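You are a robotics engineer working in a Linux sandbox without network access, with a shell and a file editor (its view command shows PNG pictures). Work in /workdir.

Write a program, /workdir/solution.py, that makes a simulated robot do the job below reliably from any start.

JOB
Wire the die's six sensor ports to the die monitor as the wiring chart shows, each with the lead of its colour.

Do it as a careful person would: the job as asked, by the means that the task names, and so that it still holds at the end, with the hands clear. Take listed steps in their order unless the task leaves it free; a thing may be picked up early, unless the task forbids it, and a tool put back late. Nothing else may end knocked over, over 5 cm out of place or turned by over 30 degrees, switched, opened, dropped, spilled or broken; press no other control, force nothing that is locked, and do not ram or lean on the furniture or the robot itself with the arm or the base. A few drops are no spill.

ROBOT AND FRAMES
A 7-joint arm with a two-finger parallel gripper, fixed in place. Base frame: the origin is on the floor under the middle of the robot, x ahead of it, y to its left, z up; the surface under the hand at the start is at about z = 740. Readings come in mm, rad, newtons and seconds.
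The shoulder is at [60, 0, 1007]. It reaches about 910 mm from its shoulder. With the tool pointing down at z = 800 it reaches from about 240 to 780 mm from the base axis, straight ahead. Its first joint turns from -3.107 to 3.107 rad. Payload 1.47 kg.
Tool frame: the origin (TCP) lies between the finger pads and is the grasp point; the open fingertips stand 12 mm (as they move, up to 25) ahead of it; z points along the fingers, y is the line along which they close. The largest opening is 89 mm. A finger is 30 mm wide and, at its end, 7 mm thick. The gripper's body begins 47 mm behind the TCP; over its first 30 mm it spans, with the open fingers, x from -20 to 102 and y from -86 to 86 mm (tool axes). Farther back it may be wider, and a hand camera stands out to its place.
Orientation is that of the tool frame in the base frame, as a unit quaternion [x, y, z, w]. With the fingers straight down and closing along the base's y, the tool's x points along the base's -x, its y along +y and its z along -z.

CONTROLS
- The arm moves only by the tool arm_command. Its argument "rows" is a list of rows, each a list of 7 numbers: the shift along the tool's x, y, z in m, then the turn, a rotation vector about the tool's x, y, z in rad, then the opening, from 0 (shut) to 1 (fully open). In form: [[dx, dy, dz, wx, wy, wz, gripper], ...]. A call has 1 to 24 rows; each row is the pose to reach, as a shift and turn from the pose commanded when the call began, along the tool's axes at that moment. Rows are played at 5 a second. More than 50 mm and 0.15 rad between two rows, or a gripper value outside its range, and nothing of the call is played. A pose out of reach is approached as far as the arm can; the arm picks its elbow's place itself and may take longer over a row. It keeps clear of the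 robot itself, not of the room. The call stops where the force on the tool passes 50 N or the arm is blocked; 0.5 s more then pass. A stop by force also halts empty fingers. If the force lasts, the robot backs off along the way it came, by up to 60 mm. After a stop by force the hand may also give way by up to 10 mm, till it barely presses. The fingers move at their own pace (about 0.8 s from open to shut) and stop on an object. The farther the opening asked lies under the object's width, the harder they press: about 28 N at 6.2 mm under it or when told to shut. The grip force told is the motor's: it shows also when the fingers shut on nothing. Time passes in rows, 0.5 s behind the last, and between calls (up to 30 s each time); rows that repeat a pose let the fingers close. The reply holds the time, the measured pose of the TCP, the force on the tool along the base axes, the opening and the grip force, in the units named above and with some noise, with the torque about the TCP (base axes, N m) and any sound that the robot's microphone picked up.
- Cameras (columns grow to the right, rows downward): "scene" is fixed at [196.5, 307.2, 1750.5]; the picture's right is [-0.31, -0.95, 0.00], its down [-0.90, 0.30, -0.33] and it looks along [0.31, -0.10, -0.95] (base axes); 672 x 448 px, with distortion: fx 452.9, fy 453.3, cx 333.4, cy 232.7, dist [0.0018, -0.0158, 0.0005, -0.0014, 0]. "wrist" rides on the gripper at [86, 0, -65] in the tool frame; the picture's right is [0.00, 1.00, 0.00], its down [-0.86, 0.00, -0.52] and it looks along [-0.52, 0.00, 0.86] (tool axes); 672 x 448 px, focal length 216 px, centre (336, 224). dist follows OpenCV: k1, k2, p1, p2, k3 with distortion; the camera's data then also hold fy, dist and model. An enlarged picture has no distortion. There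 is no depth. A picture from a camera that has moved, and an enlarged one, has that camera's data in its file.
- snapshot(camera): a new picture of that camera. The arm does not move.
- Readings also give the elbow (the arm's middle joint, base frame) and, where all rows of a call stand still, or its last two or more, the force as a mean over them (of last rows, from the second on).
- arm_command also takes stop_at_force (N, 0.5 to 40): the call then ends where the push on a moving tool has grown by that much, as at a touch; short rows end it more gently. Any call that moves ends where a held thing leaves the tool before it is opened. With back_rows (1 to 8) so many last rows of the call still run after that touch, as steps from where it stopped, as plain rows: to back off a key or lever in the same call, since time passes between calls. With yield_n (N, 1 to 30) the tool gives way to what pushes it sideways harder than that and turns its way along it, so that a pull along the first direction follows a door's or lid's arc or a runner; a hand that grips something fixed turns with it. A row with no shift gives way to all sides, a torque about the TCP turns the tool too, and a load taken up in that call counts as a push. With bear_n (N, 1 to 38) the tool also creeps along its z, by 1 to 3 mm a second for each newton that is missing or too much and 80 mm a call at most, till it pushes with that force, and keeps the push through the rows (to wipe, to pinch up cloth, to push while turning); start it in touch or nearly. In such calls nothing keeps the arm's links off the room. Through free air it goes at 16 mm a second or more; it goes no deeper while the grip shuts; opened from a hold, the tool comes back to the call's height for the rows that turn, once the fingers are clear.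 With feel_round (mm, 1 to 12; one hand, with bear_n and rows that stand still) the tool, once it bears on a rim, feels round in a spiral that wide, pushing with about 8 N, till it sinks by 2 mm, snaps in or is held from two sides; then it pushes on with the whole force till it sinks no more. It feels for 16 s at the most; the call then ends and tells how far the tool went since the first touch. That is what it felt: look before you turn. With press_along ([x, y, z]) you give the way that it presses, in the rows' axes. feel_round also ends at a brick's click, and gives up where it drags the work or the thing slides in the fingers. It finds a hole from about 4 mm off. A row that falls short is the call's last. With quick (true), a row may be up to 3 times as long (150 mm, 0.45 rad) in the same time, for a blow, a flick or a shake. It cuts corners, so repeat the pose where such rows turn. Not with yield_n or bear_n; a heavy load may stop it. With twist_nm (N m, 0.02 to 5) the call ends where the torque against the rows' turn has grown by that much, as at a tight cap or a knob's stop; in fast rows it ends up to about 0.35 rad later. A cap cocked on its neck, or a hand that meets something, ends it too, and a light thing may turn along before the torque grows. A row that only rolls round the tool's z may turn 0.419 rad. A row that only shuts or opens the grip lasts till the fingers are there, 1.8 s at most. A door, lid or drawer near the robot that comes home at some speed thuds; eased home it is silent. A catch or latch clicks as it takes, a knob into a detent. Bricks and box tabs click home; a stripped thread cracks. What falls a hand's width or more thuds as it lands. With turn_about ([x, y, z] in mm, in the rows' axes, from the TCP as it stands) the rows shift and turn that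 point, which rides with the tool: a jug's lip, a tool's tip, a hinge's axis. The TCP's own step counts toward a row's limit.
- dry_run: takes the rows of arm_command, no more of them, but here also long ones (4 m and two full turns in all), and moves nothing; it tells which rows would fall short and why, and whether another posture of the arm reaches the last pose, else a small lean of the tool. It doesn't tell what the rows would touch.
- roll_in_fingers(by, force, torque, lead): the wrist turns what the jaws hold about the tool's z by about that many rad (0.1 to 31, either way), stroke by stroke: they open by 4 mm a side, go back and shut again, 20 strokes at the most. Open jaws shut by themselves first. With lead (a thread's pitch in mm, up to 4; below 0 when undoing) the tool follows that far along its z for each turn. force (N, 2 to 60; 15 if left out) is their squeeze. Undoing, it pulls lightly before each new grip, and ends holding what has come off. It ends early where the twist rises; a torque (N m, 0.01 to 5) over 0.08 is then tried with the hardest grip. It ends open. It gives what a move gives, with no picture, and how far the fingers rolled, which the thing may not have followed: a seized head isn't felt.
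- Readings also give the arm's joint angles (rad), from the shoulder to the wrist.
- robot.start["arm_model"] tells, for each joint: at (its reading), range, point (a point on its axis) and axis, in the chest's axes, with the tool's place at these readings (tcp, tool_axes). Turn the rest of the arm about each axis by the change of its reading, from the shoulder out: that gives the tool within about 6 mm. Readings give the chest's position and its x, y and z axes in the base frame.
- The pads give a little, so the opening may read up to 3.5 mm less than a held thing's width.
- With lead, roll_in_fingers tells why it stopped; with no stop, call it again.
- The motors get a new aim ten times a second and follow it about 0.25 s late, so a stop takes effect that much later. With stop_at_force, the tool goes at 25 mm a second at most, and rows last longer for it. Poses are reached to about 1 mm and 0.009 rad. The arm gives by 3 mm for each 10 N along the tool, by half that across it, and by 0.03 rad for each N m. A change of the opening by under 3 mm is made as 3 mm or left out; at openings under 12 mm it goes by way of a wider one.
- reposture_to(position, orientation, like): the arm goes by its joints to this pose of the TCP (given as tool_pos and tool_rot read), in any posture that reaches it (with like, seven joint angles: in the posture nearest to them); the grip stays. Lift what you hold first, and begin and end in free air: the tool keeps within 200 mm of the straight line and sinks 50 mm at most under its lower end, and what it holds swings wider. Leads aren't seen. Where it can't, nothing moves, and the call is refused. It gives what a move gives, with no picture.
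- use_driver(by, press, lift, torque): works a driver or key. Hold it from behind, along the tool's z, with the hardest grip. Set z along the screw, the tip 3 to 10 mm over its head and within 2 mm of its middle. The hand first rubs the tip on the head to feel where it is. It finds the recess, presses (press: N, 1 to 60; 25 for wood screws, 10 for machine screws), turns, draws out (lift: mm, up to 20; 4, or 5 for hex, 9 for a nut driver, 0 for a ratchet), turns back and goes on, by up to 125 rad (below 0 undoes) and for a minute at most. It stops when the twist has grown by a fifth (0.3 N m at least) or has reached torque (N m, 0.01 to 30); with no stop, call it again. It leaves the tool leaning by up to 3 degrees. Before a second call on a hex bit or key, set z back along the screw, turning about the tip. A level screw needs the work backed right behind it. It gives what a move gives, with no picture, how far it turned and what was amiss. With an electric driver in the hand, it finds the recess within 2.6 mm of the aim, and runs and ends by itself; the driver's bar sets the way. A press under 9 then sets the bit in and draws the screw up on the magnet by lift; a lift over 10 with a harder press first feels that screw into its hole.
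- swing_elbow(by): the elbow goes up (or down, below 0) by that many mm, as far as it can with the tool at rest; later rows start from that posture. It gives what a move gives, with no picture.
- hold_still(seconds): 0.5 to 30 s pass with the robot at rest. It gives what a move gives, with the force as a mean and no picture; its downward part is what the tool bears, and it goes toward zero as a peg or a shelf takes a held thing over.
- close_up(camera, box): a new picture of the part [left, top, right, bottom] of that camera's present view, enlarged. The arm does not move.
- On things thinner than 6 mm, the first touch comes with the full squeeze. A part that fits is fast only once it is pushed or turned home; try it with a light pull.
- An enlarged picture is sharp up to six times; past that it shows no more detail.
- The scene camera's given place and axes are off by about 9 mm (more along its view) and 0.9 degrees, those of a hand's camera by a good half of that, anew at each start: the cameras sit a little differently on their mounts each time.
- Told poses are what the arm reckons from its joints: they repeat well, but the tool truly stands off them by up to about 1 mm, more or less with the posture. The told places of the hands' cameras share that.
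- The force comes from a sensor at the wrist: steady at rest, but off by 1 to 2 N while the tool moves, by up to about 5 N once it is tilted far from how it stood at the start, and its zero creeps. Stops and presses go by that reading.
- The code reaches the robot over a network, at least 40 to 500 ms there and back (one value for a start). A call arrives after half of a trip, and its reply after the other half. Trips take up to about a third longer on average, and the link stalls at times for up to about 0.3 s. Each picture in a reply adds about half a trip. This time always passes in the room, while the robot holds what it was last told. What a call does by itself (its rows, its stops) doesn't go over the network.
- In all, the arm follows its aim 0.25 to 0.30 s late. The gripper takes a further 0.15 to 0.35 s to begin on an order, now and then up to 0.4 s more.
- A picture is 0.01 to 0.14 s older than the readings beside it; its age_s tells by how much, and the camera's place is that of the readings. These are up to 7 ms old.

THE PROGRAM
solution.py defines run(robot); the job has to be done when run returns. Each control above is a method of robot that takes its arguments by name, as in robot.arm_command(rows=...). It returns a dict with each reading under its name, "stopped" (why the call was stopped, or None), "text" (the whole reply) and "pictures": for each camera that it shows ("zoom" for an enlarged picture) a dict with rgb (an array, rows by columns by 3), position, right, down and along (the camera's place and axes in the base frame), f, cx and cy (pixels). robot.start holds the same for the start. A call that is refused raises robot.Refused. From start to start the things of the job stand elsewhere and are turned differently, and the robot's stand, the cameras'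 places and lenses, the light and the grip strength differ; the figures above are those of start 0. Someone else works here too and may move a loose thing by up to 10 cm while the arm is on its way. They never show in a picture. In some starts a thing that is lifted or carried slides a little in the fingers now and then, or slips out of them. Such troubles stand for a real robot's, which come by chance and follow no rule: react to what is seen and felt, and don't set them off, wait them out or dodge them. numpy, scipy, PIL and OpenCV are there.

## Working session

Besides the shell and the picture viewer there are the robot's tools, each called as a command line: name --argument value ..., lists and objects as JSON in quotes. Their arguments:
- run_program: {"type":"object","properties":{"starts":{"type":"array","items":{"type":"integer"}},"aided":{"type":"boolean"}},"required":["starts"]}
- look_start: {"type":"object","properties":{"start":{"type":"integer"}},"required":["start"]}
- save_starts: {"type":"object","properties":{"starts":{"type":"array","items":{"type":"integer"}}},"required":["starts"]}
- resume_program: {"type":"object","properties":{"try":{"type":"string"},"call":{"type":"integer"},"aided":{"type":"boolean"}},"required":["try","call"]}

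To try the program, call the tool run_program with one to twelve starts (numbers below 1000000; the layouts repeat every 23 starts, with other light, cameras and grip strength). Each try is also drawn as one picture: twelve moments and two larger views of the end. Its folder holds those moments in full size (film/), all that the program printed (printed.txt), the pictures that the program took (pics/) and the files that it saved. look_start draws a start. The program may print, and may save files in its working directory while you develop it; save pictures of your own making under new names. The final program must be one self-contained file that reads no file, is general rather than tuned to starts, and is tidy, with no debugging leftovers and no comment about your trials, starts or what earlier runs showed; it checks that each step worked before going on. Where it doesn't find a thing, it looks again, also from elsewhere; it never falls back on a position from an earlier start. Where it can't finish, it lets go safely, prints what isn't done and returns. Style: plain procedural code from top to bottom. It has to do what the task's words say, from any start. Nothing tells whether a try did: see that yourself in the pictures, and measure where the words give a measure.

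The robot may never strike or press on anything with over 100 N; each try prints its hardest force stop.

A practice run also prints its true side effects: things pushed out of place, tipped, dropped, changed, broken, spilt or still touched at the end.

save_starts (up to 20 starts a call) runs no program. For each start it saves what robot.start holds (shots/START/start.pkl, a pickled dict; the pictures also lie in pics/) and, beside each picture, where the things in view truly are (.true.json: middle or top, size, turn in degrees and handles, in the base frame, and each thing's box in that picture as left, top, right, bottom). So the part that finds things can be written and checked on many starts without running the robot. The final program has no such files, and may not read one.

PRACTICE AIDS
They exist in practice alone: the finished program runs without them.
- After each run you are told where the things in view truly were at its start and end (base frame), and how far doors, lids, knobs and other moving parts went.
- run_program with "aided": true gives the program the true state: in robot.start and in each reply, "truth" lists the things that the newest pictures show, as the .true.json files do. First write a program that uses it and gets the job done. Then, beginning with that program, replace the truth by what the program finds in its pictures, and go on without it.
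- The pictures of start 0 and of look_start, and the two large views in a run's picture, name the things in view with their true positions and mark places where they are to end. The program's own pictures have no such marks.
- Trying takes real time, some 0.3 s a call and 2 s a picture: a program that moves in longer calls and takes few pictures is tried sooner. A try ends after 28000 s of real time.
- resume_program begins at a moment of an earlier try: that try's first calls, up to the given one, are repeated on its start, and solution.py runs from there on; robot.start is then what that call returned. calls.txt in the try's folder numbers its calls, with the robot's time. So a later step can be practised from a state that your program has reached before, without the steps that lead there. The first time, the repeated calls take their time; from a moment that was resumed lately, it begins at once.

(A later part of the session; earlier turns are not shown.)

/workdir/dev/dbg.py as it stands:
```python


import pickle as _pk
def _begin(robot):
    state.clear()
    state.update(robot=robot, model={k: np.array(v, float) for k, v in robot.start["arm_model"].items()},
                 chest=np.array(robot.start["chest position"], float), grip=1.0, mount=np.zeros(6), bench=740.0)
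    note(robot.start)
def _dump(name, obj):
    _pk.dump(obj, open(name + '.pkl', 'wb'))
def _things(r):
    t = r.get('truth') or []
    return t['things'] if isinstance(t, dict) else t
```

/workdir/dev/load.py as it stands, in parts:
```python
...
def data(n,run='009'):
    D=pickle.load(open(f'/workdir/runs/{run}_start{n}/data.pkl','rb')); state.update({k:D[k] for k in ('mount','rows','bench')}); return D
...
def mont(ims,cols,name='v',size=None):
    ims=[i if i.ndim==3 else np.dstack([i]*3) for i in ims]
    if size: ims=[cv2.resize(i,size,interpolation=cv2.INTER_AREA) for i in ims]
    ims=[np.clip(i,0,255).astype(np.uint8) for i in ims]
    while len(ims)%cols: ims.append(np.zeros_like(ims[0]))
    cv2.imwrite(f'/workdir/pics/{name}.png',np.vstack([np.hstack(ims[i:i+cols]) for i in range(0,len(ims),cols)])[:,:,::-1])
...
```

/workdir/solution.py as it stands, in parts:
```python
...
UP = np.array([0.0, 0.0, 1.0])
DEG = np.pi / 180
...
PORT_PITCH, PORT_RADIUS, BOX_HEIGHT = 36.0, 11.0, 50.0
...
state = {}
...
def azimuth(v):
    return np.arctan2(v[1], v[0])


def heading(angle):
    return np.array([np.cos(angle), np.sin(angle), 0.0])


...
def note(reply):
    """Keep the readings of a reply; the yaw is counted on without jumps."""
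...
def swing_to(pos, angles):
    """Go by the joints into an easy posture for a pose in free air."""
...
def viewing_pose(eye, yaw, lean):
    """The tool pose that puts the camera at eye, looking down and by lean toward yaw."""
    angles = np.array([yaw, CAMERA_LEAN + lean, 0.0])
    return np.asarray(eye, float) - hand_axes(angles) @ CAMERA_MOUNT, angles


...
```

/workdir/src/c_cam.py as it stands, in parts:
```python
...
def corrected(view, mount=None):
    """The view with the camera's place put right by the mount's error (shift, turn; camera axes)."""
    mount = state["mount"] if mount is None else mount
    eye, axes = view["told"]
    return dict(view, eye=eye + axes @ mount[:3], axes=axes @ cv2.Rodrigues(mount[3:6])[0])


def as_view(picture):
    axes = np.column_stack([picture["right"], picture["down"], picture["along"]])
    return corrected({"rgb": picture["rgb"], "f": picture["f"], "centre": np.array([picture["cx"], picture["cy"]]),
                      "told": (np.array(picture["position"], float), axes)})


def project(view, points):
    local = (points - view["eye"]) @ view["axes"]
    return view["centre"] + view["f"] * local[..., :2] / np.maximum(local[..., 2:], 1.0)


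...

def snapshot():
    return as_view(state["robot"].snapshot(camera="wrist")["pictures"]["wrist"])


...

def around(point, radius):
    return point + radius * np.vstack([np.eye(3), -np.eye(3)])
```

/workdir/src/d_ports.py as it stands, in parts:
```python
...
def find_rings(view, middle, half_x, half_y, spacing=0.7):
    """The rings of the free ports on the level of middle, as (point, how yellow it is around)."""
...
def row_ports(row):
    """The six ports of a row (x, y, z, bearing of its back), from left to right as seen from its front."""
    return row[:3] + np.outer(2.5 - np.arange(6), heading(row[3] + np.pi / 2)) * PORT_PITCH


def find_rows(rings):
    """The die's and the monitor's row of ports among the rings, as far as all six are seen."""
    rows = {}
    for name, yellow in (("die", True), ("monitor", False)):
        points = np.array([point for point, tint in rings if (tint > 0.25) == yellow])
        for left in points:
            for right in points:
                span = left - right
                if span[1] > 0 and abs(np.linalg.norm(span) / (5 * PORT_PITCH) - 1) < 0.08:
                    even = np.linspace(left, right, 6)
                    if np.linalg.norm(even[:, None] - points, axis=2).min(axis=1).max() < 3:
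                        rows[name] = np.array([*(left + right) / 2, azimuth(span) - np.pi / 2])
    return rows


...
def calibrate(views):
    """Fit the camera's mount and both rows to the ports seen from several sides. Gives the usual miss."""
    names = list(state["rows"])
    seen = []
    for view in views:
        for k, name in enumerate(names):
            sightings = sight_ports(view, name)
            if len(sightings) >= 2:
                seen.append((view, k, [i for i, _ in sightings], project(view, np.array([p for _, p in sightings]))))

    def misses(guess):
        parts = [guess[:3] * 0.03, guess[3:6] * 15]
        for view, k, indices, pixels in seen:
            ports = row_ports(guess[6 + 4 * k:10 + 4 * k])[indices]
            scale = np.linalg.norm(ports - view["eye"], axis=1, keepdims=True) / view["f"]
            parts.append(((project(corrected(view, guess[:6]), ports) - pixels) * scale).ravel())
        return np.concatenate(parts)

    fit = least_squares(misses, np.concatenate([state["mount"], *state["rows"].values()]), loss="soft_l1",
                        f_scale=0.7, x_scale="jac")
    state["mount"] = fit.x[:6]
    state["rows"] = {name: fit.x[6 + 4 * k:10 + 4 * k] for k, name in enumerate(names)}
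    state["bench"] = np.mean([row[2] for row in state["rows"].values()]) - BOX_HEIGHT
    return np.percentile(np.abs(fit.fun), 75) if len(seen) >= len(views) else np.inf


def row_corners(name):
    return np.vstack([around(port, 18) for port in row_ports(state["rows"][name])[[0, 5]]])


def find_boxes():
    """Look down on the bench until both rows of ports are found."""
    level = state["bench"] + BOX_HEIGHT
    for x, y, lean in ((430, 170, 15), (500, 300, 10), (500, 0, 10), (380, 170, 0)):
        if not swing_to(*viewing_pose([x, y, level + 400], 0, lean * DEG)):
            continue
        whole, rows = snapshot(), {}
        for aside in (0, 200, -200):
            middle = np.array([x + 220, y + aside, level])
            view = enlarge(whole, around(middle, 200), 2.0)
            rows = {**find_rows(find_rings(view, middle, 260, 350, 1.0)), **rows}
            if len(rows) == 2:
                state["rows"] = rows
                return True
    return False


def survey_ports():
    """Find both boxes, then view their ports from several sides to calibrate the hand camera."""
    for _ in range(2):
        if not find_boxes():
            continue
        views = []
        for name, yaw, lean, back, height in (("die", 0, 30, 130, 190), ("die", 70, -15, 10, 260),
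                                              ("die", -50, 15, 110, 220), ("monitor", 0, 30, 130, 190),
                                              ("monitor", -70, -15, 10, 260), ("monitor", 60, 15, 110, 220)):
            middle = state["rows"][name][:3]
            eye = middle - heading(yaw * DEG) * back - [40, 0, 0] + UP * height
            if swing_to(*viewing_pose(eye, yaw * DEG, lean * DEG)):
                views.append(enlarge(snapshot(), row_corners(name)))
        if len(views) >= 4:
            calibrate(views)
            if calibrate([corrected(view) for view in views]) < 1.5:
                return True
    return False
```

View /workdir/pics/v.png

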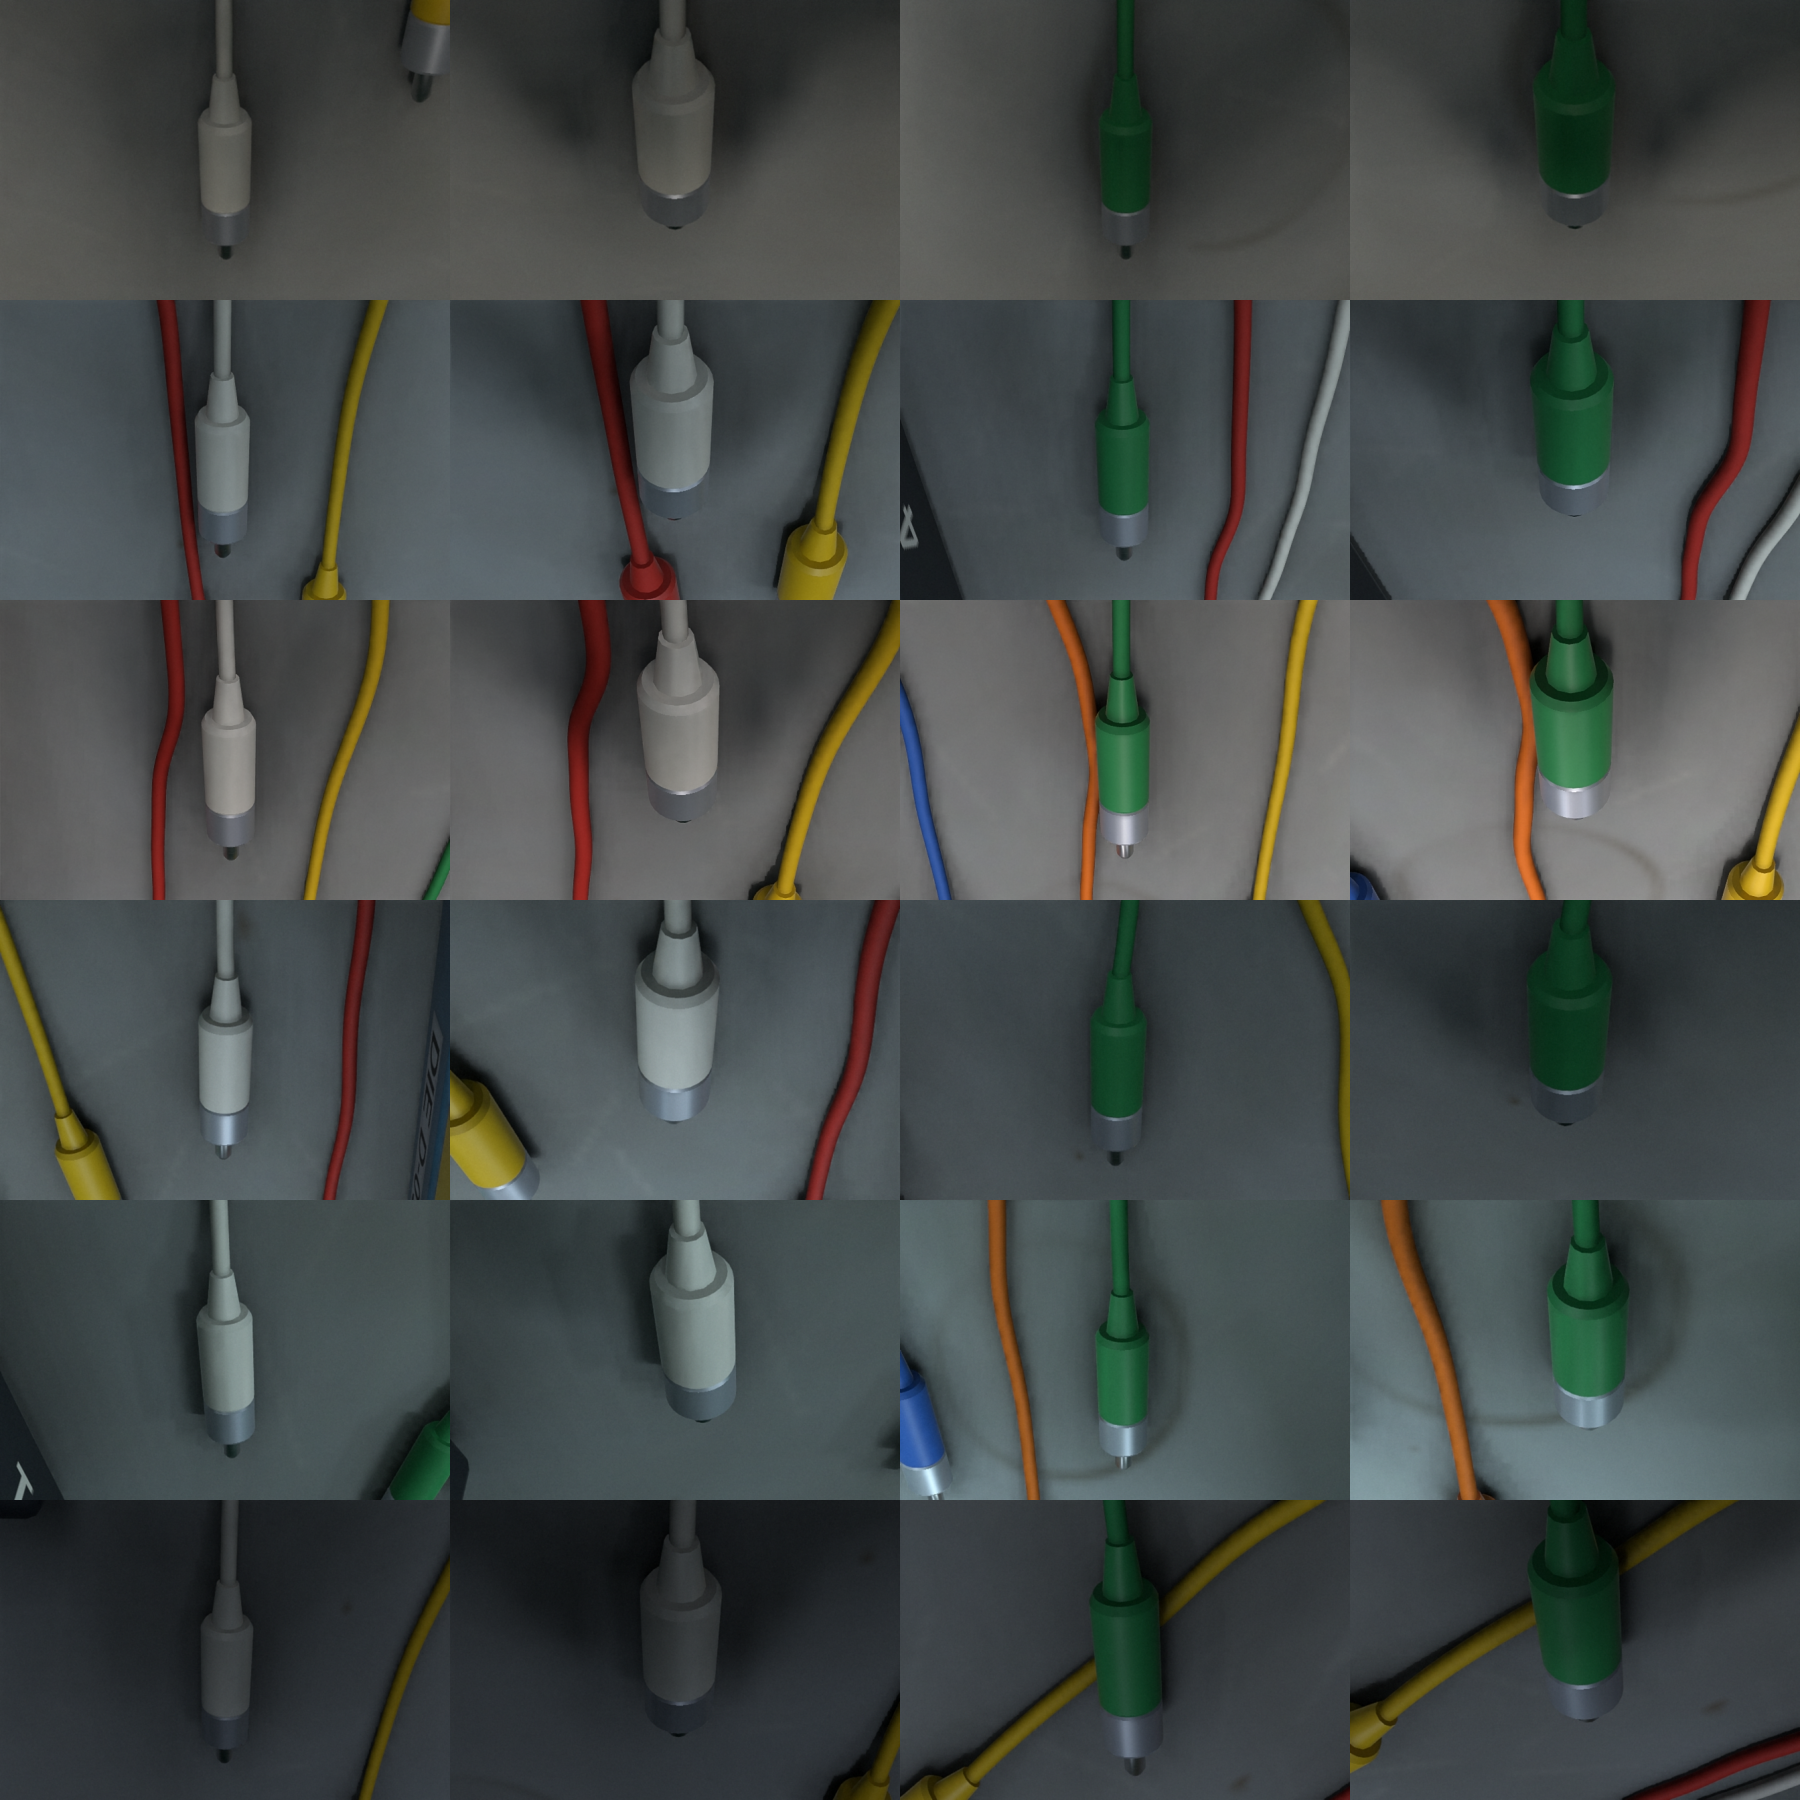

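```bash
cd /workdir && python3 - <<'E'
import re
s=open('src/c_cam.py').read()
a=s.index('def snapshot():'); b=s.index('def around(')
s=s[:a]+'''def picture_of(points, most=6.0):
    """A new picture from the hand camera, enlarged to the part that holds these points."""
    offset, axes, lens = state["camera"]
    view = corrected(dict(lens, told=(state["pos"] + state["axes"] @ offset, state["axes"] @ axes)))
    size = np.array(view["rgb"].shape[1::-1], float)
    pixels = np.clip(project(view, np.asarray(points, float).reshape(-1, 3)), 0, size)
    low, high = pixels.min(axis=0), pixels.max(axis=0)
    half = size / 2 * np.clip(((high - low) / size).max(), 1 / most, 0.9)
    middle = np.clip((low + high) / 2, half, size - half)
    box = [int(round(v)) for v in (*(middle - half), *(middle + half))]
    return as_view(state["robot"].close_up(camera="wrist", box=box)["pictures"]["zoom"])


'''+s[b:]
open('src/c_cam.py','w').write(s)

s=open('src/d_ports.py').read()
s=s.replace('''    """The six ports of a row (x, y, z, bearing of its back), from left to right as seen from its front."""
    return row[:3] + np.outer(2.5 - np.arange(6), heading(row[3] + np.pi / 2)) * PORT_PITCH
''','''    """The six ports of a row (x, y, z, bearing of its back, rise to the left), from left to right."""
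    return row[:3] + np.outer(2.5 - np.arange(6), heading(row[3] + np.pi / 2) + row[4] * UP) * PORT_PITCH
''')
s=s.replace("azimuth(span) - np.pi / 2])","azimuth(span) - np.pi / 2, 0.0])")
s=s.replace("parts = [guess[:3] * 0.03, guess[3:6] * 15]","parts = [guess[:3] * 0.15, guess[3:6] * 80, guess[10::5] * 10]")
s=s.replace("guess[6 + 4 * k:10 + 4 * k]","guess[6 + 5 * k:11 + 5 * k]").replace("fit.x[6 + 4 * k:10 + 4 * k]","fit.x[6 + 5 * k:11 + 5 * k]")
s=s.replace('''np.mean([row[2] for row in state["rows"].values()])''','''min(row[2] for row in state["rows"].values())''')
a=s.index('def find_boxes():')
s=s[:a]+'''def find_boxes():
    """Look down on the bench until both rows of ports are found."""
    level = state["bench"] + BOX_HEIGHT
    for x, y, lean in ((430, 170, 15), (500, 300, 10), (500, 0, 10), (380, 170, 0)):
        if not swing_to(*viewing_pose([x, y, level + 400], 0, lean * DEG)):
            continue
        rows = {}
        for aside in (0, 200, -200):
            middle = np.array([x + 220, y + aside, level])
            rows = {**find_rows(find_rings(picture_of(around(middle, 200), 2.0), middle, 260, 350, 1.0)), **rows}
            if len(rows) == 2:
                state["rows"] = rows
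                return True
    return False


def survey_ports():
    """Find both boxes, then view their ports from several sides to calibrate the hand camera."""
    for _ in range(2):
        if not find_boxes():
            continue
        views = []
        for name, yaw, lean, eye in (("die", 85, -45, (-50, 90, 250)), ("die", 45, 25, (-120, -90, 200)),
                                     ("die", 0, 30, (-130, 0, 170)), ("die", -85, -25, (-50, -10, 260)),
                                     ("die", -35, 25, (-120, 70, 200)), ("monitor", 0, 30, (-140, 20, 170)),
                                     ("monitor", 45, 25, (-120, -110, 210))):
            poses = [viewing_pose(state["rows"][name][:3] + eye - [back, 0, 0], yaw * DEG, lean * DEG)
                     for back in (0, 40, 80)]
            if any(swing_to(*pose) for pose in poses):
                views.append(picture_of(row_corners(name)))
        if len(views) >= 5:
            calibrate(views)
            if calibrate([corrected(view) for view in views]) < 1.5:
                return True
    return False


'''
open('src/d_ports.py','w').write(s)
s=open('dev/dbg.py').read()
s=s.replace("    note(robot.start)\n","""    note(robot.start)
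    lens = as_view(robot.start["pictures"]["wrist"])
    state["camera"] = (state["axes"].T @ (lens["eye"] - state["pos"]), state["axes"].T @ lens["axes"], lens)
""")
open('dev/dbg.py','w').write(s)
E
cat > dev/collect2.py <<'E'
def run(robot):
    np.set_printoptions(precision=2, suppress=True, linewidth=200)
    _begin(robot)
    T=[t for t in _things(robot.start)]
    global calibrate
    D={}; c0=calibrate
    def calibrate(v):
        D['views']=v; D['miss']=c0(v); return D['miss']
    ok=survey_ports()
    D.update({k:state[k] for k in ('mount','rows','bench','camera')})
    print(ok,len(D['views']),round(D['miss'],2))
    mid=np.mean([r[:3] for r in state['rows'].values()],axis=0)
    D['chart']=[]
    print(swing_to(*viewing_pose(mid+[-130,0,260],0,40*DEG)))
    D['chart'].append(picture_of([mid+[200,300,260],mid+[200,-300,260],mid+[60,0,-50]]))
    D['over']=[]
    for dy in (0,):
        print(swing_to(*viewing_pose(mid+[-230,dy,370],0,-10*DEG)))
        for y in (-270,270):
            c=np.array([mid[0]-150,mid[1]+y,740]); v=picture_of([c+[220,290,0],c-[220,290,0]]); D['over'].append(v)
    D['truth']=T
    _dump('data',D)
E
cat src/*.py dev/dbg.py dev/collect2.py > solution.py; python3 -c "import solution"
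```

```text
(no output)
```

run_program --starts '[0,1,2,3,4,5,6,7,8,9,10,11]' --aided true

```text
start 0: the program ran to its end; ended at 39 s after 21 calls; force stops 0; side effects: none; picture: runs/012_start0/film.png
truly, at the start (base frame, mm): yellow lead middle [527.0, 75.0, 743.0]; yellow plug middle [537.0, 347.0, 747.0], turned -2.0 degrees; yellow plug middle [517.0, -196.0, 747.0], turned 178.0 degrees; blue lead middle [430.0, 137.0, 743.0]; blue plug middle [430.0, 389.0, 747.0], turned -180.0 degrees; blue plug middle [430.0, -114.0, 747.0], turned 0.0 degrees; red lead middle [655.0, 239.0, 743.0]; red plug middle [700.0, 507.0, 747.0], turned -10.0 degrees; red plug middle [608.0, -28.0, 747.0], turned 170.0 degrees; green lead middle [492.0, 265.0, 743.0]; green plug middle [482.0, 517.0, 747.0], turned 2.0 degrees; green plug middle [502.0, 14.0, 747.0], turned -177.0 degrees; white lead middle [590.0, 144.0, 743.0]; white plug middle [591.0, 396.0, 747.0], turned -1.0 degrees; white plug middle [589.0, -108.0, 747.0], turned -180.0 degrees; orange lead middle [476.0, 115.0, 743.0]
truly, at the end (base frame, mm): yellow lead middle [527.0, 75.0, 743.0]; yellow plug middle [537.0, 347.0, 747.0], turned -2.0 degrees; yellow plug middle [517.0, -196.0, 747.0], turned 178.0 degrees; blue lead middle [430.0, 137.0, 743.0]; blue plug middle [430.0, 389.0, 747.0], turned -180.0 degrees; blue plug middle [430.0, -114.0, 747.0], turned 0.0 degrees; red lead middle [655.0, 239.0, 743.0]; red plug middle [700.0, 507.0, 747.0], turned -10.0 degrees; red plug middle [608.0, -28.0, 747.0], turned 170.0 degrees; green lead middle [492.0, 265.0, 743.0]; green plug middle [482.0, 517.0, 747.0], turned 2.0 degrees; green plug middle [502.0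, 14.0, 747.0], turned -177.0 degrees; white lead middle [590.0, 144.0, 743.0]; white plug middle [591.0, 396.0, 747.0], turned -1.0 degrees; white plug middle [589.0, -108.0, 747.0], turned -180.0 degrees; orange lead middle [476.0, 115.0, 743.0]
True 7 0.12
True
True

start 1: the program crashed; ended at 38 s after 36 calls; force stops 0; side effects: none; picture: runs/012_start1/film.png
truly, at the start (base frame, mm): yellow lead middle [405.0, 170.0, 743.0]; yellow plug middle [386.0, 441.0, 747.0], turned 4.0 degrees; yellow plug middle [424.0, -101.0, 747.0], turned -176.0 degrees; blue lead middle [268.0, 225.0, 743.0]; blue plug middle [271.0, 477.0, 747.0], turned 180.0 degrees; blue plug middle [266.0, -27.0, 747.0], turned -1.0 degrees; red lead middle [509.0, 187.0, 742.0]; red plug middle [474.0, 457.0, 747.0], turned -172.0 degrees; red plug middle [547.0, -82.0, 748.0], turned 33.0 degrees; green lead middle [336.0, 327.0, 744.0]; green plug middle [319.0, 577.0, 747.0], turned -176.0 degrees; green plug middle [315.0, 81.0, 747.0], turned -18.0 degrees; white lead middle [428.0, 320.0, 743.0]; white plug middle [415.0, 571.0, 747.0], turned 3.0 degrees; white plug middle [441.0, 68.0, 747.0], turned -177.0 degrees; orange lead middle [348.0, 216.0, 744.0]
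truly, at the end (base frame, mm): yellow lead middle [405.0, 170.0, 743.0]; yellow plug middle [386.0, 441.0, 747.0], turned 4.0 degrees; yellow plug middle [424.0, -101.0, 747.0], turned -176.0 degrees; blue lead middle [268.0, 225.0, 743.0]; blue plug middle [271.0, 477.0, 747.0], turned 180.0 degrees; red lead middle [509.0, 187.0, 742.0]; red plug middle [474.0, 457.0, 747.0], turned -172.0 degrees; red plug middle [547.0, -82.0, 748.0], turned 33.0 degrees; green lead middle [336.0, 327.0, 744.0]; green plug middle [319.0, 577.0, 747.0], turned -176.0 degrees; white lead middle [428.0, 320.0, 743.0]; white plug middle [415.0, 571.0, 747.0], turned 3.0 degrees; white plug middle [441.0, 68.0, 747.0], turned -177.0 degrees; orange lead middle [348.0, 216.0, 744.0]; orange plug middle [336.0, 487.0, 747.0], turned -172.0 degrees; die monitor middle [559.0, 385.0, 765.0], turned -88.0 degrees
Traceback (most recent call last):
  File "solution.py", line 364, in run
    print(ok,len(D['views']),round(D['miss'],2))
                 ~^^^^^^^^^
KeyError: 'views'

start 2: the program ran to its end; ended at 32 s after 22 calls; force stops 0; side effects: none; picture: runs/012_start2/film.png
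truly, at the start (base frame, mm): yellow lead middle [429.0, 72.0, 744.0]; yellow plug middle [450.0, 341.0, 748.0], turned -178.0 degrees; yellow plug middle [428.0, -199.0, 747.0], turned -1.0 degrees; blue lead middle [327.0, 185.0, 743.0]; blue plug middle [315.0, 436.0, 747.0], turned -177.0 degrees; blue plug middle [339.0, -66.0, 747.0], turned 2.0 degrees; red lead middle [514.0, 108.0, 743.0]; red plug middle [516.0, 379.0, 747.0], turned -1.0 degrees; red plug middle [509.0, -164.0, 747.0], turned 179.0 degrees; green lead middle [396.0, 129.0, 743.0]; green plug middle [394.0, 381.0, 747.0], turned 0.0 degrees; green plug middle [398.0, -123.0, 747.0], turned -179.0 degrees; white lead middle [450.0, 163.0, 743.0]; white plug middle [425.0, 412.0, 747.0], turned -3.0 degrees; white plug middle [463.0, -87.0, 747.0], turned -176.0 degrees; orange lead middle [359.0, 107.0, 743.0]
truly, at the end (base frame, mm): yellow lead middle [429.0, 72.0, 744.0]; yellow plug middle [450.0, 341.0, 748.0], turned -178.0 degrees; yellow plug middle [428.0, -199.0, 747.0], turned -1.0 degrees; blue lead middle [327.0, 185.0, 743.0]; blue plug middle [315.0, 436.0, 747.0], turned -177.0 degrees; blue plug middle [339.0, -66.0, 747.0], turned 2.0 degrees; red lead middle [514.0, 108.0, 743.0]; red plug middle [516.0, 379.0, 747.0], turned -1.0 degrees; red plug middle [509.0, -164.0, 747.0], turned 179.0 degrees; green lead middle [396.0, 129.0, 743.0]; green plug middle [394.0, 381.0, 747.0], turned 0.0 degrees; green plug middle [398.0, -123.0, 747.0], turned -179.0 degrees; white lead middle [450.0, 163.0, 743.0]; white plug middle [425.0, 412.0, 747.0], turned -3.0 degrees; white plug middle [463.0, -87.0, 747.0], turned -176.0 degrees; orange lead middle [359.0, 107.0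, 743.0]
True 6 0.32
True
True

start 3: the program ran to its end; ended at 34 s after 21 calls; force stops 0; side effects: none; picture: runs/012_start3/film.png
truly, at the start (base frame, mm): yellow lead middle [483.0, 170.0, 743.0]; yellow plug middle [481.0, 441.0, 747.0], turned 0.0 degrees; yellow plug middle [485.0, -102.0, 747.0], turned -180.0 degrees; blue lead middle [369.0, 173.0, 743.0]; blue plug middle [375.0, 424.0, 747.0], turned 179.0 degrees; blue plug middle [364.0, -79.0, 747.0], turned -2.0 degrees; red lead middle [521.0, 270.0, 744.0]; red plug middle [496.0, 538.0, 747.0], turned 0.0 degrees; red plug middle [559.0, 3.0, 747.0], turned -174.0 degrees; green lead middle [451.0, 161.0, 743.0]; green plug middle [450.0, 412.0, 747.0], turned 0.0 degrees; green plug middle [453.0, -91.0, 747.0], turned -179.0 degrees; white lead middle [532.0, 203.0, 743.0]; white plug middle [537.0, 453.0, 747.0], turned -169.0 degrees; white plug middle [523.0, -48.0, 747.0], turned -2.0 degrees; orange lead middle [412.0, 180.0, 743.0]
truly, at the end (base frame, mm): yellow lead middle [483.0, 170.0, 743.0]; yellow plug middle [481.0, 441.0, 747.0], turned 0.0 degrees; yellow plug middle [485.0, -102.0, 747.0], turned -180.0 degrees; blue lead middle [369.0, 173.0, 743.0]; blue plug middle [375.0, 424.0, 747.0], turned 179.0 degrees; blue plug middle [364.0, -79.0, 747.0], turned -2.0 degrees; red lead middle [521.0, 270.0, 744.0]; red plug middle [496.0, 538.0, 747.0], turned 0.0 degrees; red plug middle [559.0, 3.0, 747.0], turned -174.0 degrees; green lead middle [451.0, 161.0, 743.0]; green plug middle [450.0, 412.0, 747.0], turned 0.0 degrees; green plug middle [453.0, -91.0, 747.0], turned -179.0 degrees; white lead middle [532.0, 203.0, 743.0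]; white plug middle [537.0, 453.0, 747.0], turned -169.0 degrees; white plug middle [523.0, -48.0, 747.0], turned -2.0 degrees; orange lead middle [412.0, 180.0, 743.0]
True 7 0.11
True
True

start 4: the program ran to its end; ended at 36 s after 23 calls; force stops 0; side effects: none; picture: runs/012_start4/film.png
truly, at the start (base frame, mm): yellow lead middle [383.0, 219.0, 743.0]; yellow plug middle [382.0, 489.0, 747.0], turned -179.0 degrees; yellow plug middle [386.0, -52.0, 747.0], turned 180.0 degrees; blue lead middle [264.0, 237.0, 743.0]; blue plug middle [253.0, 488.0, 747.0], turned -177.0 degrees; blue plug middle [276.0, -15.0, 747.0], turned 2.0 degrees; red lead middle [505.0, 290.0, 743.0]; red plug middle [546.0, 559.0, 747.0], turned -8.0 degrees; red plug middle [466.0, 21.0, 747.0], turned 171.0 degrees; green lead middle [407.0, 345.0, 745.0]; green plug middle [469.0, 587.0, 747.0], turned -2.0 degrees; green plug middle [357.0, 102.0, 747.0], turned -176.0 degrees; white lead middle [420.0, 340.0, 743.0]; white plug middle [426.0, 589.0, 747.0], turned -10.0 degrees; white plug middle [413.0, 90.0, 747.0], turned 178.0 degrees; orange lead middle [341.0, 126.0, 743.0]
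truly, at the end (base frame, mm): yellow lead middle [383.0, 219.0, 743.0]; yellow plug middle [382.0, 489.0, 747.0], turned -179.0 degrees; yellow plug middle [386.0, -52.0, 747.0], turned 180.0 degrees; blue lead middle [264.0, 237.0, 743.0]; blue plug middle [253.0, 488.0, 747.0], turned -177.0 degrees; blue plug middle [276.0, -15.0, 747.0], turned 2.0 degrees; red lead middle [505.0, 290.0, 743.0]; red plug middle [546.0, 559.0, 747.0], turned -8.0 degrees; red plug middle [466.0, 21.0, 747.0], turned 171.0 degrees; green lead middle [407.0, 345.0, 745.0]; green plug middle [469.0, 587.0, 747.0], turned -2.0 degrees; green plug middle [357.0, 102.0, 747.0], turned -176.0 degrees; white lead middle [420.0, 340.0, 743.0]; white plug middle [426.0, 589.0, 747.0], turned -10.0 degrees; white plug middle [413.0, 90.0, 747.0], turned 178.0 degrees; orange lead middle [341.0, 126.0, 743.0]
True 5 0.79
True
True

start 5: the program ran to its end; ended at 33 s after 22 calls; force stops 0; side effects: none; picture: runs/012_start5/film.png
truly, at the start (base frame, mm): yellow lead middle [387.0, 222.0, 743.0]; yellow plug middle [337.0, 489.0, 747.0], turned 9.0 degrees; yellow plug middle [440.0, -43.0, 747.0], turned -170.0 degrees; blue lead middle [358.0, 48.0, 744.0]; blue plug middle [300.0, 293.0, 748.0], turned 15.0 degrees; blue plug middle [395.0, -201.0, 747.0], turned -171.0 degrees; red lead middle [524.0, 113.0, 743.0]; red plug middle [515.0, 384.0, 747.0], turned 2.0 degrees; red plug middle [531.0, -159.0, 747.0], turned -178.0 degrees; green lead middle [427.0, 126.0, 744.0]; green plug middle [401.0, 365.0, 747.0], turned -147.0 degrees; green plug middle [417.0, -123.0, 747.0], turned 4.0 degrees; white lead middle [493.0, 217.0, 743.0];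 white plug middle [499.0, 468.0, 747.0], turned -2.0 degrees; white plug middle [488.0, -35.0, 747.0], turned 179.0 degrees; orange lead middle [332.0, 134.0, 743.0]
truly, at the end (base frame, mm): yellow lead middle [387.0, 222.0, 743.0]; yellow plug middle [337.0, 489.0, 747.0], turned 9.0 degrees; yellow plug middle [440.0, -43.0, 747.0], turned -170.0 degrees; blue lead middle [358.0, 48.0, 744.0]; blue plug middle [300.0, 293.0, 748.0], turned 15.0 degrees; blue plug middle [395.0, -201.0, 747.0], turned -171.0 degrees; red lead middle [524.0, 113.0, 743.0]; red plug middle [515.0, 384.0, 747.0], turned 2.0 degrees; red plug middle [531.0, -159.0, 747.0], turned -178.0 degrees; green lead middle [427.0, 126.0, 744.0]; green plug middle [401.0, 365.0, 747.0], turned -147.0 degrees; green plug middle [417.0, -123.0, 747.0], turned 4.0 degrees; white lead middle [493.0, 217.0, 743.0]; white plug middle [499.0, 468.0, 747.0], turned -2.0 degrees; white plug middle [488.0, -35.0, 747.0], turned 179.0 degrees; orange lead middle [332.0, 134.0, 743.0]
True 6 0.09
True
True

start 6: the program ran to its end; ended at 31 s after 24 calls; force stops 0; side effects: none; picture: runs/012_start6/film.png
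truly, at the start (base frame, mm): yellow lead middle [511.0, 373.0, 743.0]; yellow plug middle [489.0, 644.0, 747.0], turned 5.0 degrees; yellow plug middle [534.0, 102.0, 747.0], turned -175.0 degrees; blue lead middle [312.0, 247.0, 743.0]; blue plug middle [316.0, 499.0, 747.0], turned 179.0 degrees; blue plug middle [309.0, -5.0, 747.0], turned -1.0 degrees; red lead middle [580.0, 229.0, 742.0]; red plug middle [550.0, 499.0, 747.0], turned -171.0 degrees; red plug middle [612.0, -41.0, 747.0], turned 8.0 degrees; green lead middle [358.0, 330.0, 743.0]; green plug middle [318.0, 577.0, 747.0], turned -170.0 degrees; green plug middle [403.0, 84.0, 747.0], turned 3.0 degrees; white lead middle [456.0, 267.0, 743.0]; white plug middle [453.0, 518.0, 747.0], turned 0.0 degrees; white plug middle [458.0, 15.0, 747.0], turned -179.0 degrees; orange lead middle [384.0, 359.0, 743.0]
truly, at the end (base frame, mm): yellow lead middle [511.0, 373.0, 743.0]; yellow plug middle [489.0, 644.0, 747.0], turned 5.0 degrees; yellow plug middle [534.0, 102.0, 747.0], turned -175.0 degrees; blue lead middle [312.0, 247.0, 743.0]; blue plug middle [316.0, 499.0, 747.0], turned 179.0 degrees; blue plug middle [309.0, -5.0, 747.0], turned -1.0 degrees; red lead middle [580.0, 229.0, 742.0]; red plug middle [550.0, 499.0, 747.0], turned -171.0 degrees; red plug middle [612.0, -41.0, 747.0], turned 8.0 degrees; green lead middle [358.0, 330.0, 743.0]; green plug middle [318.0, 577.0, 747.0], turned -170.0 degrees; green plug middle [403.0, 84.0, 747.0], turned 3.0 degrees; white lead middle [456.0, 267.0, 743.0]; white plug middle [453.0, 518.0, 747.0], turned 0.0 degrees; white plug middle [458.0, 15.0, 747.0], turned -179.0 degrees; orange lead middle [384.0, 359.0, 743.0]
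True 5 0.21
True
True

start 7: the program ran to its end; ended at 42 s after 23 calls; force stops 0; side effects: none; picture: runs/012_start7/film.png
truly, at the start (base frame, mm): yellow lead middle [378.0, 126.0, 743.0]; yellow plug middle [385.0, 397.0, 747.0], turned -1.0 degrees; yellow plug middle [372.0, -146.0, 747.0], turned 179.0 degrees; blue lead middle [370.0, 284.0, 744.0]; blue plug middle [356.0, 535.0, 747.0], turned 2.0 degrees; blue plug middle [424.0, 40.0, 747.0], turned -156.0 degrees; red lead middle [475.0, 313.0, 744.0]; red plug middle [515.0, 582.0, 747.0], turned -12.0 degrees; red plug middle [462.0, 44.0, 747.0], turned -168.0 degrees; green lead middle [346.0, 176.0, 743.0]; green plug middle [310.0, 425.0, 747.0], turned -167.0 degrees; green plug middle [362.0, -75.0, 747.0], turned 2.0 degrees; white lead middle [466.0, 256.0, 743.0]; white plug middle [431.0, 503.0, 747.0], turned -173.0 degrees; white plug middle [502.0, 9.0, 747.0], turned 0.0 degrees; orange lead middle [304.0, 229.0, 743.0]
truly, at the end (base frame, mm): yellow lead middle [378.0, 126.0, 743.0]; yellow plug middle [385.0, 397.0, 747.0], turned -1.0 degrees; yellow plug middle [372.0, -146.0, 747.0], turned 179.0 degrees; blue lead middle [370.0, 284.0, 744.0]; blue plug middle [356.0, 535.0, 747.0], turned 2.0 degrees; blue plug middle [424.0, 40.0, 747.0], turned -156.0 degrees; red lead middle [475.0, 313.0, 744.0]; red plug middle [515.0, 582.0, 747.0], turned -12.0 degrees; red plug middle [462.0, 44.0, 747.0], turned -168.0 degrees; green lead middle [346.0, 176.0, 743.0]; green plug middle [310.0, 425.0, 747.0], turned -167.0 degrees; green plug middle [362.0, -75.0, 747.0], turned 2.0 degrees; white lead middle [466.0, 256.0, 743.0]; white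 plug middle [431.0, 503.0, 747.0], turned -173.0 degrees; white plug middle [502.0, 9.0, 747.0], turned 0.0 degrees; orange lead middle [304.0, 229.0, 743.0]
True 5 0.2
True
True

start 8: the program ran to its end; ended at 40 s after 21 calls; force stops 0; side effects: none; picture: runs/012_start8/film.png
truly, at the start (base frame, mm): yellow lead middle [486.0, 180.0, 743.0]; yellow plug middle [486.0, 452.0, 747.0], turned 0.0 degrees; yellow plug middle [486.0, -92.0, 747.0], turned -180.0 degrees; blue lead middle [365.0, 168.0, 743.0]; blue plug middle [367.0, 420.0, 747.0], turned 180.0 degrees; blue plug middle [364.0, -84.0, 747.0], turned -1.0 degrees; red lead middle [570.0, 152.0, 743.0]; red plug middle [578.0, 424.0, 747.0], turned -2.0 degrees; red plug middle [559.0, -119.0, 747.0], turned 178.0 degrees; green lead middle [450.0, 169.0, 743.0]; green plug middle [449.0, 420.0, 747.0], turned 0.0 degrees; green plug middle [450.0, -83.0, 747.0], turned -179.0 degrees; white lead middle [550.0, 301.0, 743.0]; white plug middle [562.0, 553.0, 747.0], turned -3.0 degrees; white plug middle [538.0, 50.0, 747.0], turned 178.0 degrees; orange lead middle [420.0, 222.0, 743.0]
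truly, at the end (base frame, mm): yellow lead middle [486.0, 180.0, 743.0]; yellow plug middle [486.0, 452.0, 747.0], turned 0.0 degrees; yellow plug middle [486.0, -92.0, 747.0], turned -180.0 degrees; blue lead middle [365.0, 168.0, 743.0]; blue plug middle [367.0, 420.0, 747.0], turned 180.0 degrees; blue plug middle [364.0, -84.0, 747.0], turned -1.0 degrees; red lead middle [570.0, 152.0, 743.0]; red plug middle [578.0, 424.0, 747.0], turned -2.0 degrees; red plug middle [559.0, -119.0, 747.0], turned 178.0 degrees; green lead middle [450.0, 169.0, 743.0]; green plug middle [449.0, 420.0, 747.0], turned 0.0 degrees; green plug middle [450.0, -83.0, 747.0], turned -179.0 degrees; white lead middle [550.0, 301.0, 743.0]; white plug middle [562.0, 553.0, 747.0], turned -3.0 degrees; white plug middle [538.0, 50.0, 747.0], turned 178.0 degrees; orange lead middle [420.0, 222.0, 743.0]
True 7 0.27
True
True

start 9: the program ran to its end; ended at 34 s after 21 calls; force stops 0; side effects: none; picture: runs/012_start9/film.png
truly, at the start (base frame, mm): yellow lead middle [637.0, 33.0, 743.0]; yellow plug middle [622.0, 304.0, 747.0], turned 3.0 degrees; yellow plug middle [651.0, -239.0, 747.0], turned -177.0 degrees; blue lead middle [408.0, 188.0, 743.0]; blue plug middle [416.0, 439.0, 747.0], turned 178.0 degrees; blue plug middle [400.0, -64.0, 747.0], turned -2.0 degrees; red lead middle [596.0, 208.0, 745.0]; red plug middle [551.0, 469.0, 747.0], turned -5.0 degrees; red plug middle [617.0, -55.0, 747.0], turned 172.0 degrees; green lead middle [468.0, 101.0, 744.0]; green plug middle [494.0, 340.0, 747.0], turned 17.0 degrees; green plug middle [421.0, -139.0, 747.0], turned -171.0 degrees; white lead middle [584.0, 126.0, 743.0]; white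 plug middle [591.0, 377.0, 747.0], turned -173.0 degrees; white plug middle [585.0, -125.0, 747.0], turned 0.0 degrees; orange lead middle [460.0, 73.0, 743.0]
truly, at the end (base frame, mm): yellow lead middle [637.0, 33.0, 743.0]; yellow plug middle [622.0, 304.0, 747.0], turned 3.0 degrees; yellow plug middle [651.0, -239.0, 747.0], turned -177.0 degrees; blue lead middle [408.0, 188.0, 743.0]; blue plug middle [416.0, 439.0, 747.0], turned 178.0 degrees; blue plug middle [400.0, -64.0, 747.0], turned -2.0 degrees; red lead middle [596.0, 208.0, 745.0]; red plug middle [551.0, 469.0, 747.0], turned -5.0 degrees; red plug middle [617.0, -55.0, 747.0], turned 172.0 degrees; green lead middle [468.0, 101.0, 744.0]; green plug middle [494.0, 340.0, 747.0], turned 17.0 degrees; green plug middle [421.0, -139.0, 747.0], turned -171.0 degrees; white lead middle [584.0, 126.0, 743.0]; white plug middle [591.0, 377.0, 747.0], turned -173.0 degrees; white plug middle [585.0, -125.0, 747.0], turned 0.0 degrees; orange lead middle [460.0, 73.0, 743.0]
True 7 0.24
True
True

start 10: the program ran to its end; ended at 34 s after 22 calls; force stops 0; side effects: none; picture: runs/012_start10/film.png
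truly, at the start (base frame, mm): yellow lead middle [489.0, 328.0, 743.0]; yellow plug middle [508.0, 599.0, 747.0], turned -4.0 degrees; yellow plug middle [469.0, 57.0, 747.0], turned 176.0 degrees; blue lead middle [432.0, 339.0, 743.0]; blue plug middle [433.0, 591.0, 747.0], turned 180.0 degrees; blue plug middle [431.0, 87.0, 747.0], turned 0.0 degrees; red lead middle [562.0, 209.0, 743.0]; red plug middle [558.0, 481.0, 747.0], turned 1.0 degrees; red plug middle [564.0, -63.0, 747.0], turned -179.0 degrees; green lead middle [451.0, 208.0, 743.0]; green plug middle [458.0, 459.0, 747.0], turned -2.0 degrees; green plug middle [443.0, -44.0, 747.0], turned 179.0 degrees; white lead middle [506.0, 227.0, 743.0]; white plug middle [505.0, 478.0, 747.0], turned 0.0 degrees; white plug middle [508.0, -25.0, 747.0], turned -179.0 degrees; orange lead middle [394.0, 219.0, 743.0]
truly, at the end (base frame, mm): yellow lead middle [489.0, 328.0, 743.0]; yellow plug middle [508.0, 599.0, 747.0], turned -4.0 degrees; yellow plug middle [469.0, 57.0, 747.0], turned 176.0 degrees; blue lead middle [432.0, 339.0, 743.0]; blue plug middle [433.0, 591.0, 747.0], turned 180.0 degrees; blue plug middle [431.0, 87.0, 747.0], turned 0.0 degrees; red lead middle [562.0, 209.0, 743.0]; red plug middle [558.0, 481.0, 747.0], turned 1.0 degrees; red plug middle [564.0, -63.0, 747.0], turned -179.0 degrees; green lead middle [451.0, 208.0, 743.0]; green plug middle [458.0, 459.0, 747.0], turned -2.0 degrees; green plug middle [443.0, -44.0, 747.0], turned 179.0 degrees; white lead middle [506.0, 227.0, 743.0]; white plug middle [505.0, 478.0, 747.0], turned 0.0 degrees; white plug middle [508.0, -25.0, 747.0], turned -179.0 degrees; orange lead middle [394.0, 219.0, 743.0]
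True 6 0.18
True
True

start 11: the program ran to its end; ended at 39 s after 22 calls; force stops 0; side effects: none; picture: runs/012_start11/film.png
truly, at the start (base frame, mm): yellow lead middle [456.0, 231.0, 743.0]; yellow plug middle [471.0, 502.0, 747.0], turned -3.0 degrees; yellow plug middle [440.0, -40.0, 747.0], turned 177.0 degrees; blue lead middle [335.0, 131.0, 746.0]; blue plug middle [503.0, 245.0, 751.0], turned 82.0 degrees; blue plug middle [302.0, -99.0, 747.0], turned 5.0 degrees; red lead middle [512.0, 80.0, 743.0]; red plug middle [509.0, 351.0, 747.0], turned -1.0 degrees; red plug middle [510.0, -192.0, 747.0], turned 180.0 degrees; green lead middle [328.0, 249.0, 744.0]; green plug middle [305.0, 493.0, 747.0], turned 174.0 degrees; green plug middle [447.0, 40.0, 751.0], turned 47.0 degrees; white lead middle [525.0, 179.0, 743.0]; white plug middle [521.0, 430.0, 747.0], turned -178.0 degrees; white plug middle [528.0, -73.0, 747.0], turned -178.0 degrees; orange lead middle [387.0, 226.0, 743.0]
truly, at the end (base frame, mm): yellow lead middle [456.0, 231.0, 743.0]; yellow plug middle [471.0, 502.0, 747.0], turned -3.0 degrees; yellow plug middle [440.0, -40.0, 747.0], turned 177.0 degrees; blue lead middle [335.0, 131.0, 746.0]; blue plug middle [503.0, 245.0, 751.0], turned 82.0 degrees; blue plug middle [302.0, -99.0, 747.0], turned 5.0 degrees; red lead middle [512.0, 80.0, 743.0]; red plug middle [509.0, 351.0, 747.0], turned -1.0 degrees; red plug middle [510.0, -192.0, 747.0], turned 180.0 degrees; green lead middle [328.0, 249.0, 744.0]; green plug middle [305.0, 493.0, 747.0], turned 174.0 degrees; green plug middle [447.0, 40.0, 751.0], turned 47.0 degrees; white lead middle [525.0, 179.0, 743.0]; white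 plug middle [521.0, 430.0, 747.0], turned -178.0 degrees; white plug middle [528.0, -73.0, 747.0], turned -178.0 degrees; orange lead middle [387.0, 226.0, 743.0]
True 6 0.19
True
True
```

```bash
cd /workdir && cat > /tmp/a.py <<'E'
exec(open('/workdir/dev/load.py').read())
ims=[]
for n in range(12):
    if n==1: continue
    D=data(n,'012')
    print(n,state['mount'][:3],state['mount'][3:]/DEG,{k:v*[1,1,1,57.3,180] for k,v in state['rows'].items()},round(D['miss'],2))
    if n in (4,2,6,0): ims+=[v['rgb'] for v in D['views']]+[np.zeros((448,672,3))]*(7-len(D['views']))
mont(ims,7,size=(280,187))
E
python3 /tmp/a.py; cut -c1-150 runs/012_start1/calls.txt | head -40
```

```text
0 [-0.56  0.96  3.15] [-0.19  0.01 -0.11] {'die': array([676.52, -10.15, 789.59,  -2.51,  -0.41]), 'monitor': array([706.03, 261.8 , 789.42,  -9.8 ,  -0.71])} 0.12
2 [-4.92 -0.75  4.23] [-0.25 -0.08 -0.3 ] {'die': array([578.05,  -9.6 , 789.25,   3.46,  -0.24]), 'monitor': array([587.07, 264.75, 789.6 ,  -1.69,   0.64])} 0.32
3 [ 3.6  -0.8   0.09] [-0.22 -0.33  0.  ] {'die': array([660.19,  41.35, 789.52,   2.25,  -0.37]), 'monitor': array([663.7 , 313.49, 789.47, -13.66,  -0.54])} 0.11
4 [-2.89 -5.01 -5.11] [-0.88 -0.39 -0.01] {'die': array([552.85,  93.9 , 789.9 ,   0.11,  -0.53]), 'monitor': array([551.48, 361.52, 790.91,   5.6 ,  -0.36])} 0.79
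5 [-4.66  1.81 -3.25] [-0.4   0.2   0.26] {'die': array([601.65, -16.03, 789.59,   4.72,  -0.2 ]), 'monitor': array([589.22, 270.4 , 789.71,   3.41,  -0.18])} 0.09
6 [-1.09  2.69  0.83] [ 0.57 -0.23  0.23] {'die': array([612.43, 151.78, 792.29,  -2.22,  -0.4 ]), 'monitor': array([621.91, 433.22, 789.24,   2.89,   0.69])} 0.21
7 [-1.3  -0.22  1.7 ] [-0.3   0.04 -0.73] {'die': array([573.42,  40.41, 789.38,  -3.64,  -0.22]), 'monitor': array([535.75, 315.37, 789.48,   1.49,   0.14])} 0.2
8 [-5.11  0.79 -7.36] [-0.52 -0.02  1.38] {'die': array([650.54,  43.79, 789.48, -14.34,   0.93]), 'monitor': array([657.28, 318.47, 789.16,   8.18,   1.46])} 0.27
9 [-0.44  1.54  3.32] [ 0.24 -0.14 -0.52] {'die': array([694.41, -12.78, 789.45,   5.5 ,  -1.64]), 'monitor': array([700.94, 268.31, 789.55,   0.17,  -1.75])} 0.24
10 [-3.91 -3.66 -3.84] [0.52 0.16 0.18] {'die': array([626.72,  79.55, 789.32,   1.59,   0.08]), 'monitor': array([659.56, 366.61, 789.65, -14.86,   0.06])} 0.18
11 [2.21 4.03 3.68] [ 0.04  0.08 -0.84] {'die': array([603.99, -10.03, 789.24,   2.79,  -0.11]), 'monitor': array([599.41, 260.49, 789.76,   1.86,  -0.9 ])} 0.19
1 4.4 s reposture_to
2 4.5 s close_up
3 7.6 s reposture_to
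4 7.7 s close_up
5 11.8 s reposture_to
6 12.0 s close_up
7 15.7 s reposture_to
8 15.8 s close_up
9 19.8 s reposture_to
10 19.9 s close_up
11 22.4 s reposture_to
12 22.5 s close_up
13 25.6 s reposture_to
14 25.7 s close_up
15 29.9 s reposture_to
16 30.0 s close_up
17 33.7 s reposture_to
18 33.9 s close_up
19 37.8 s reposture_to
20 37.9 s close_up
```

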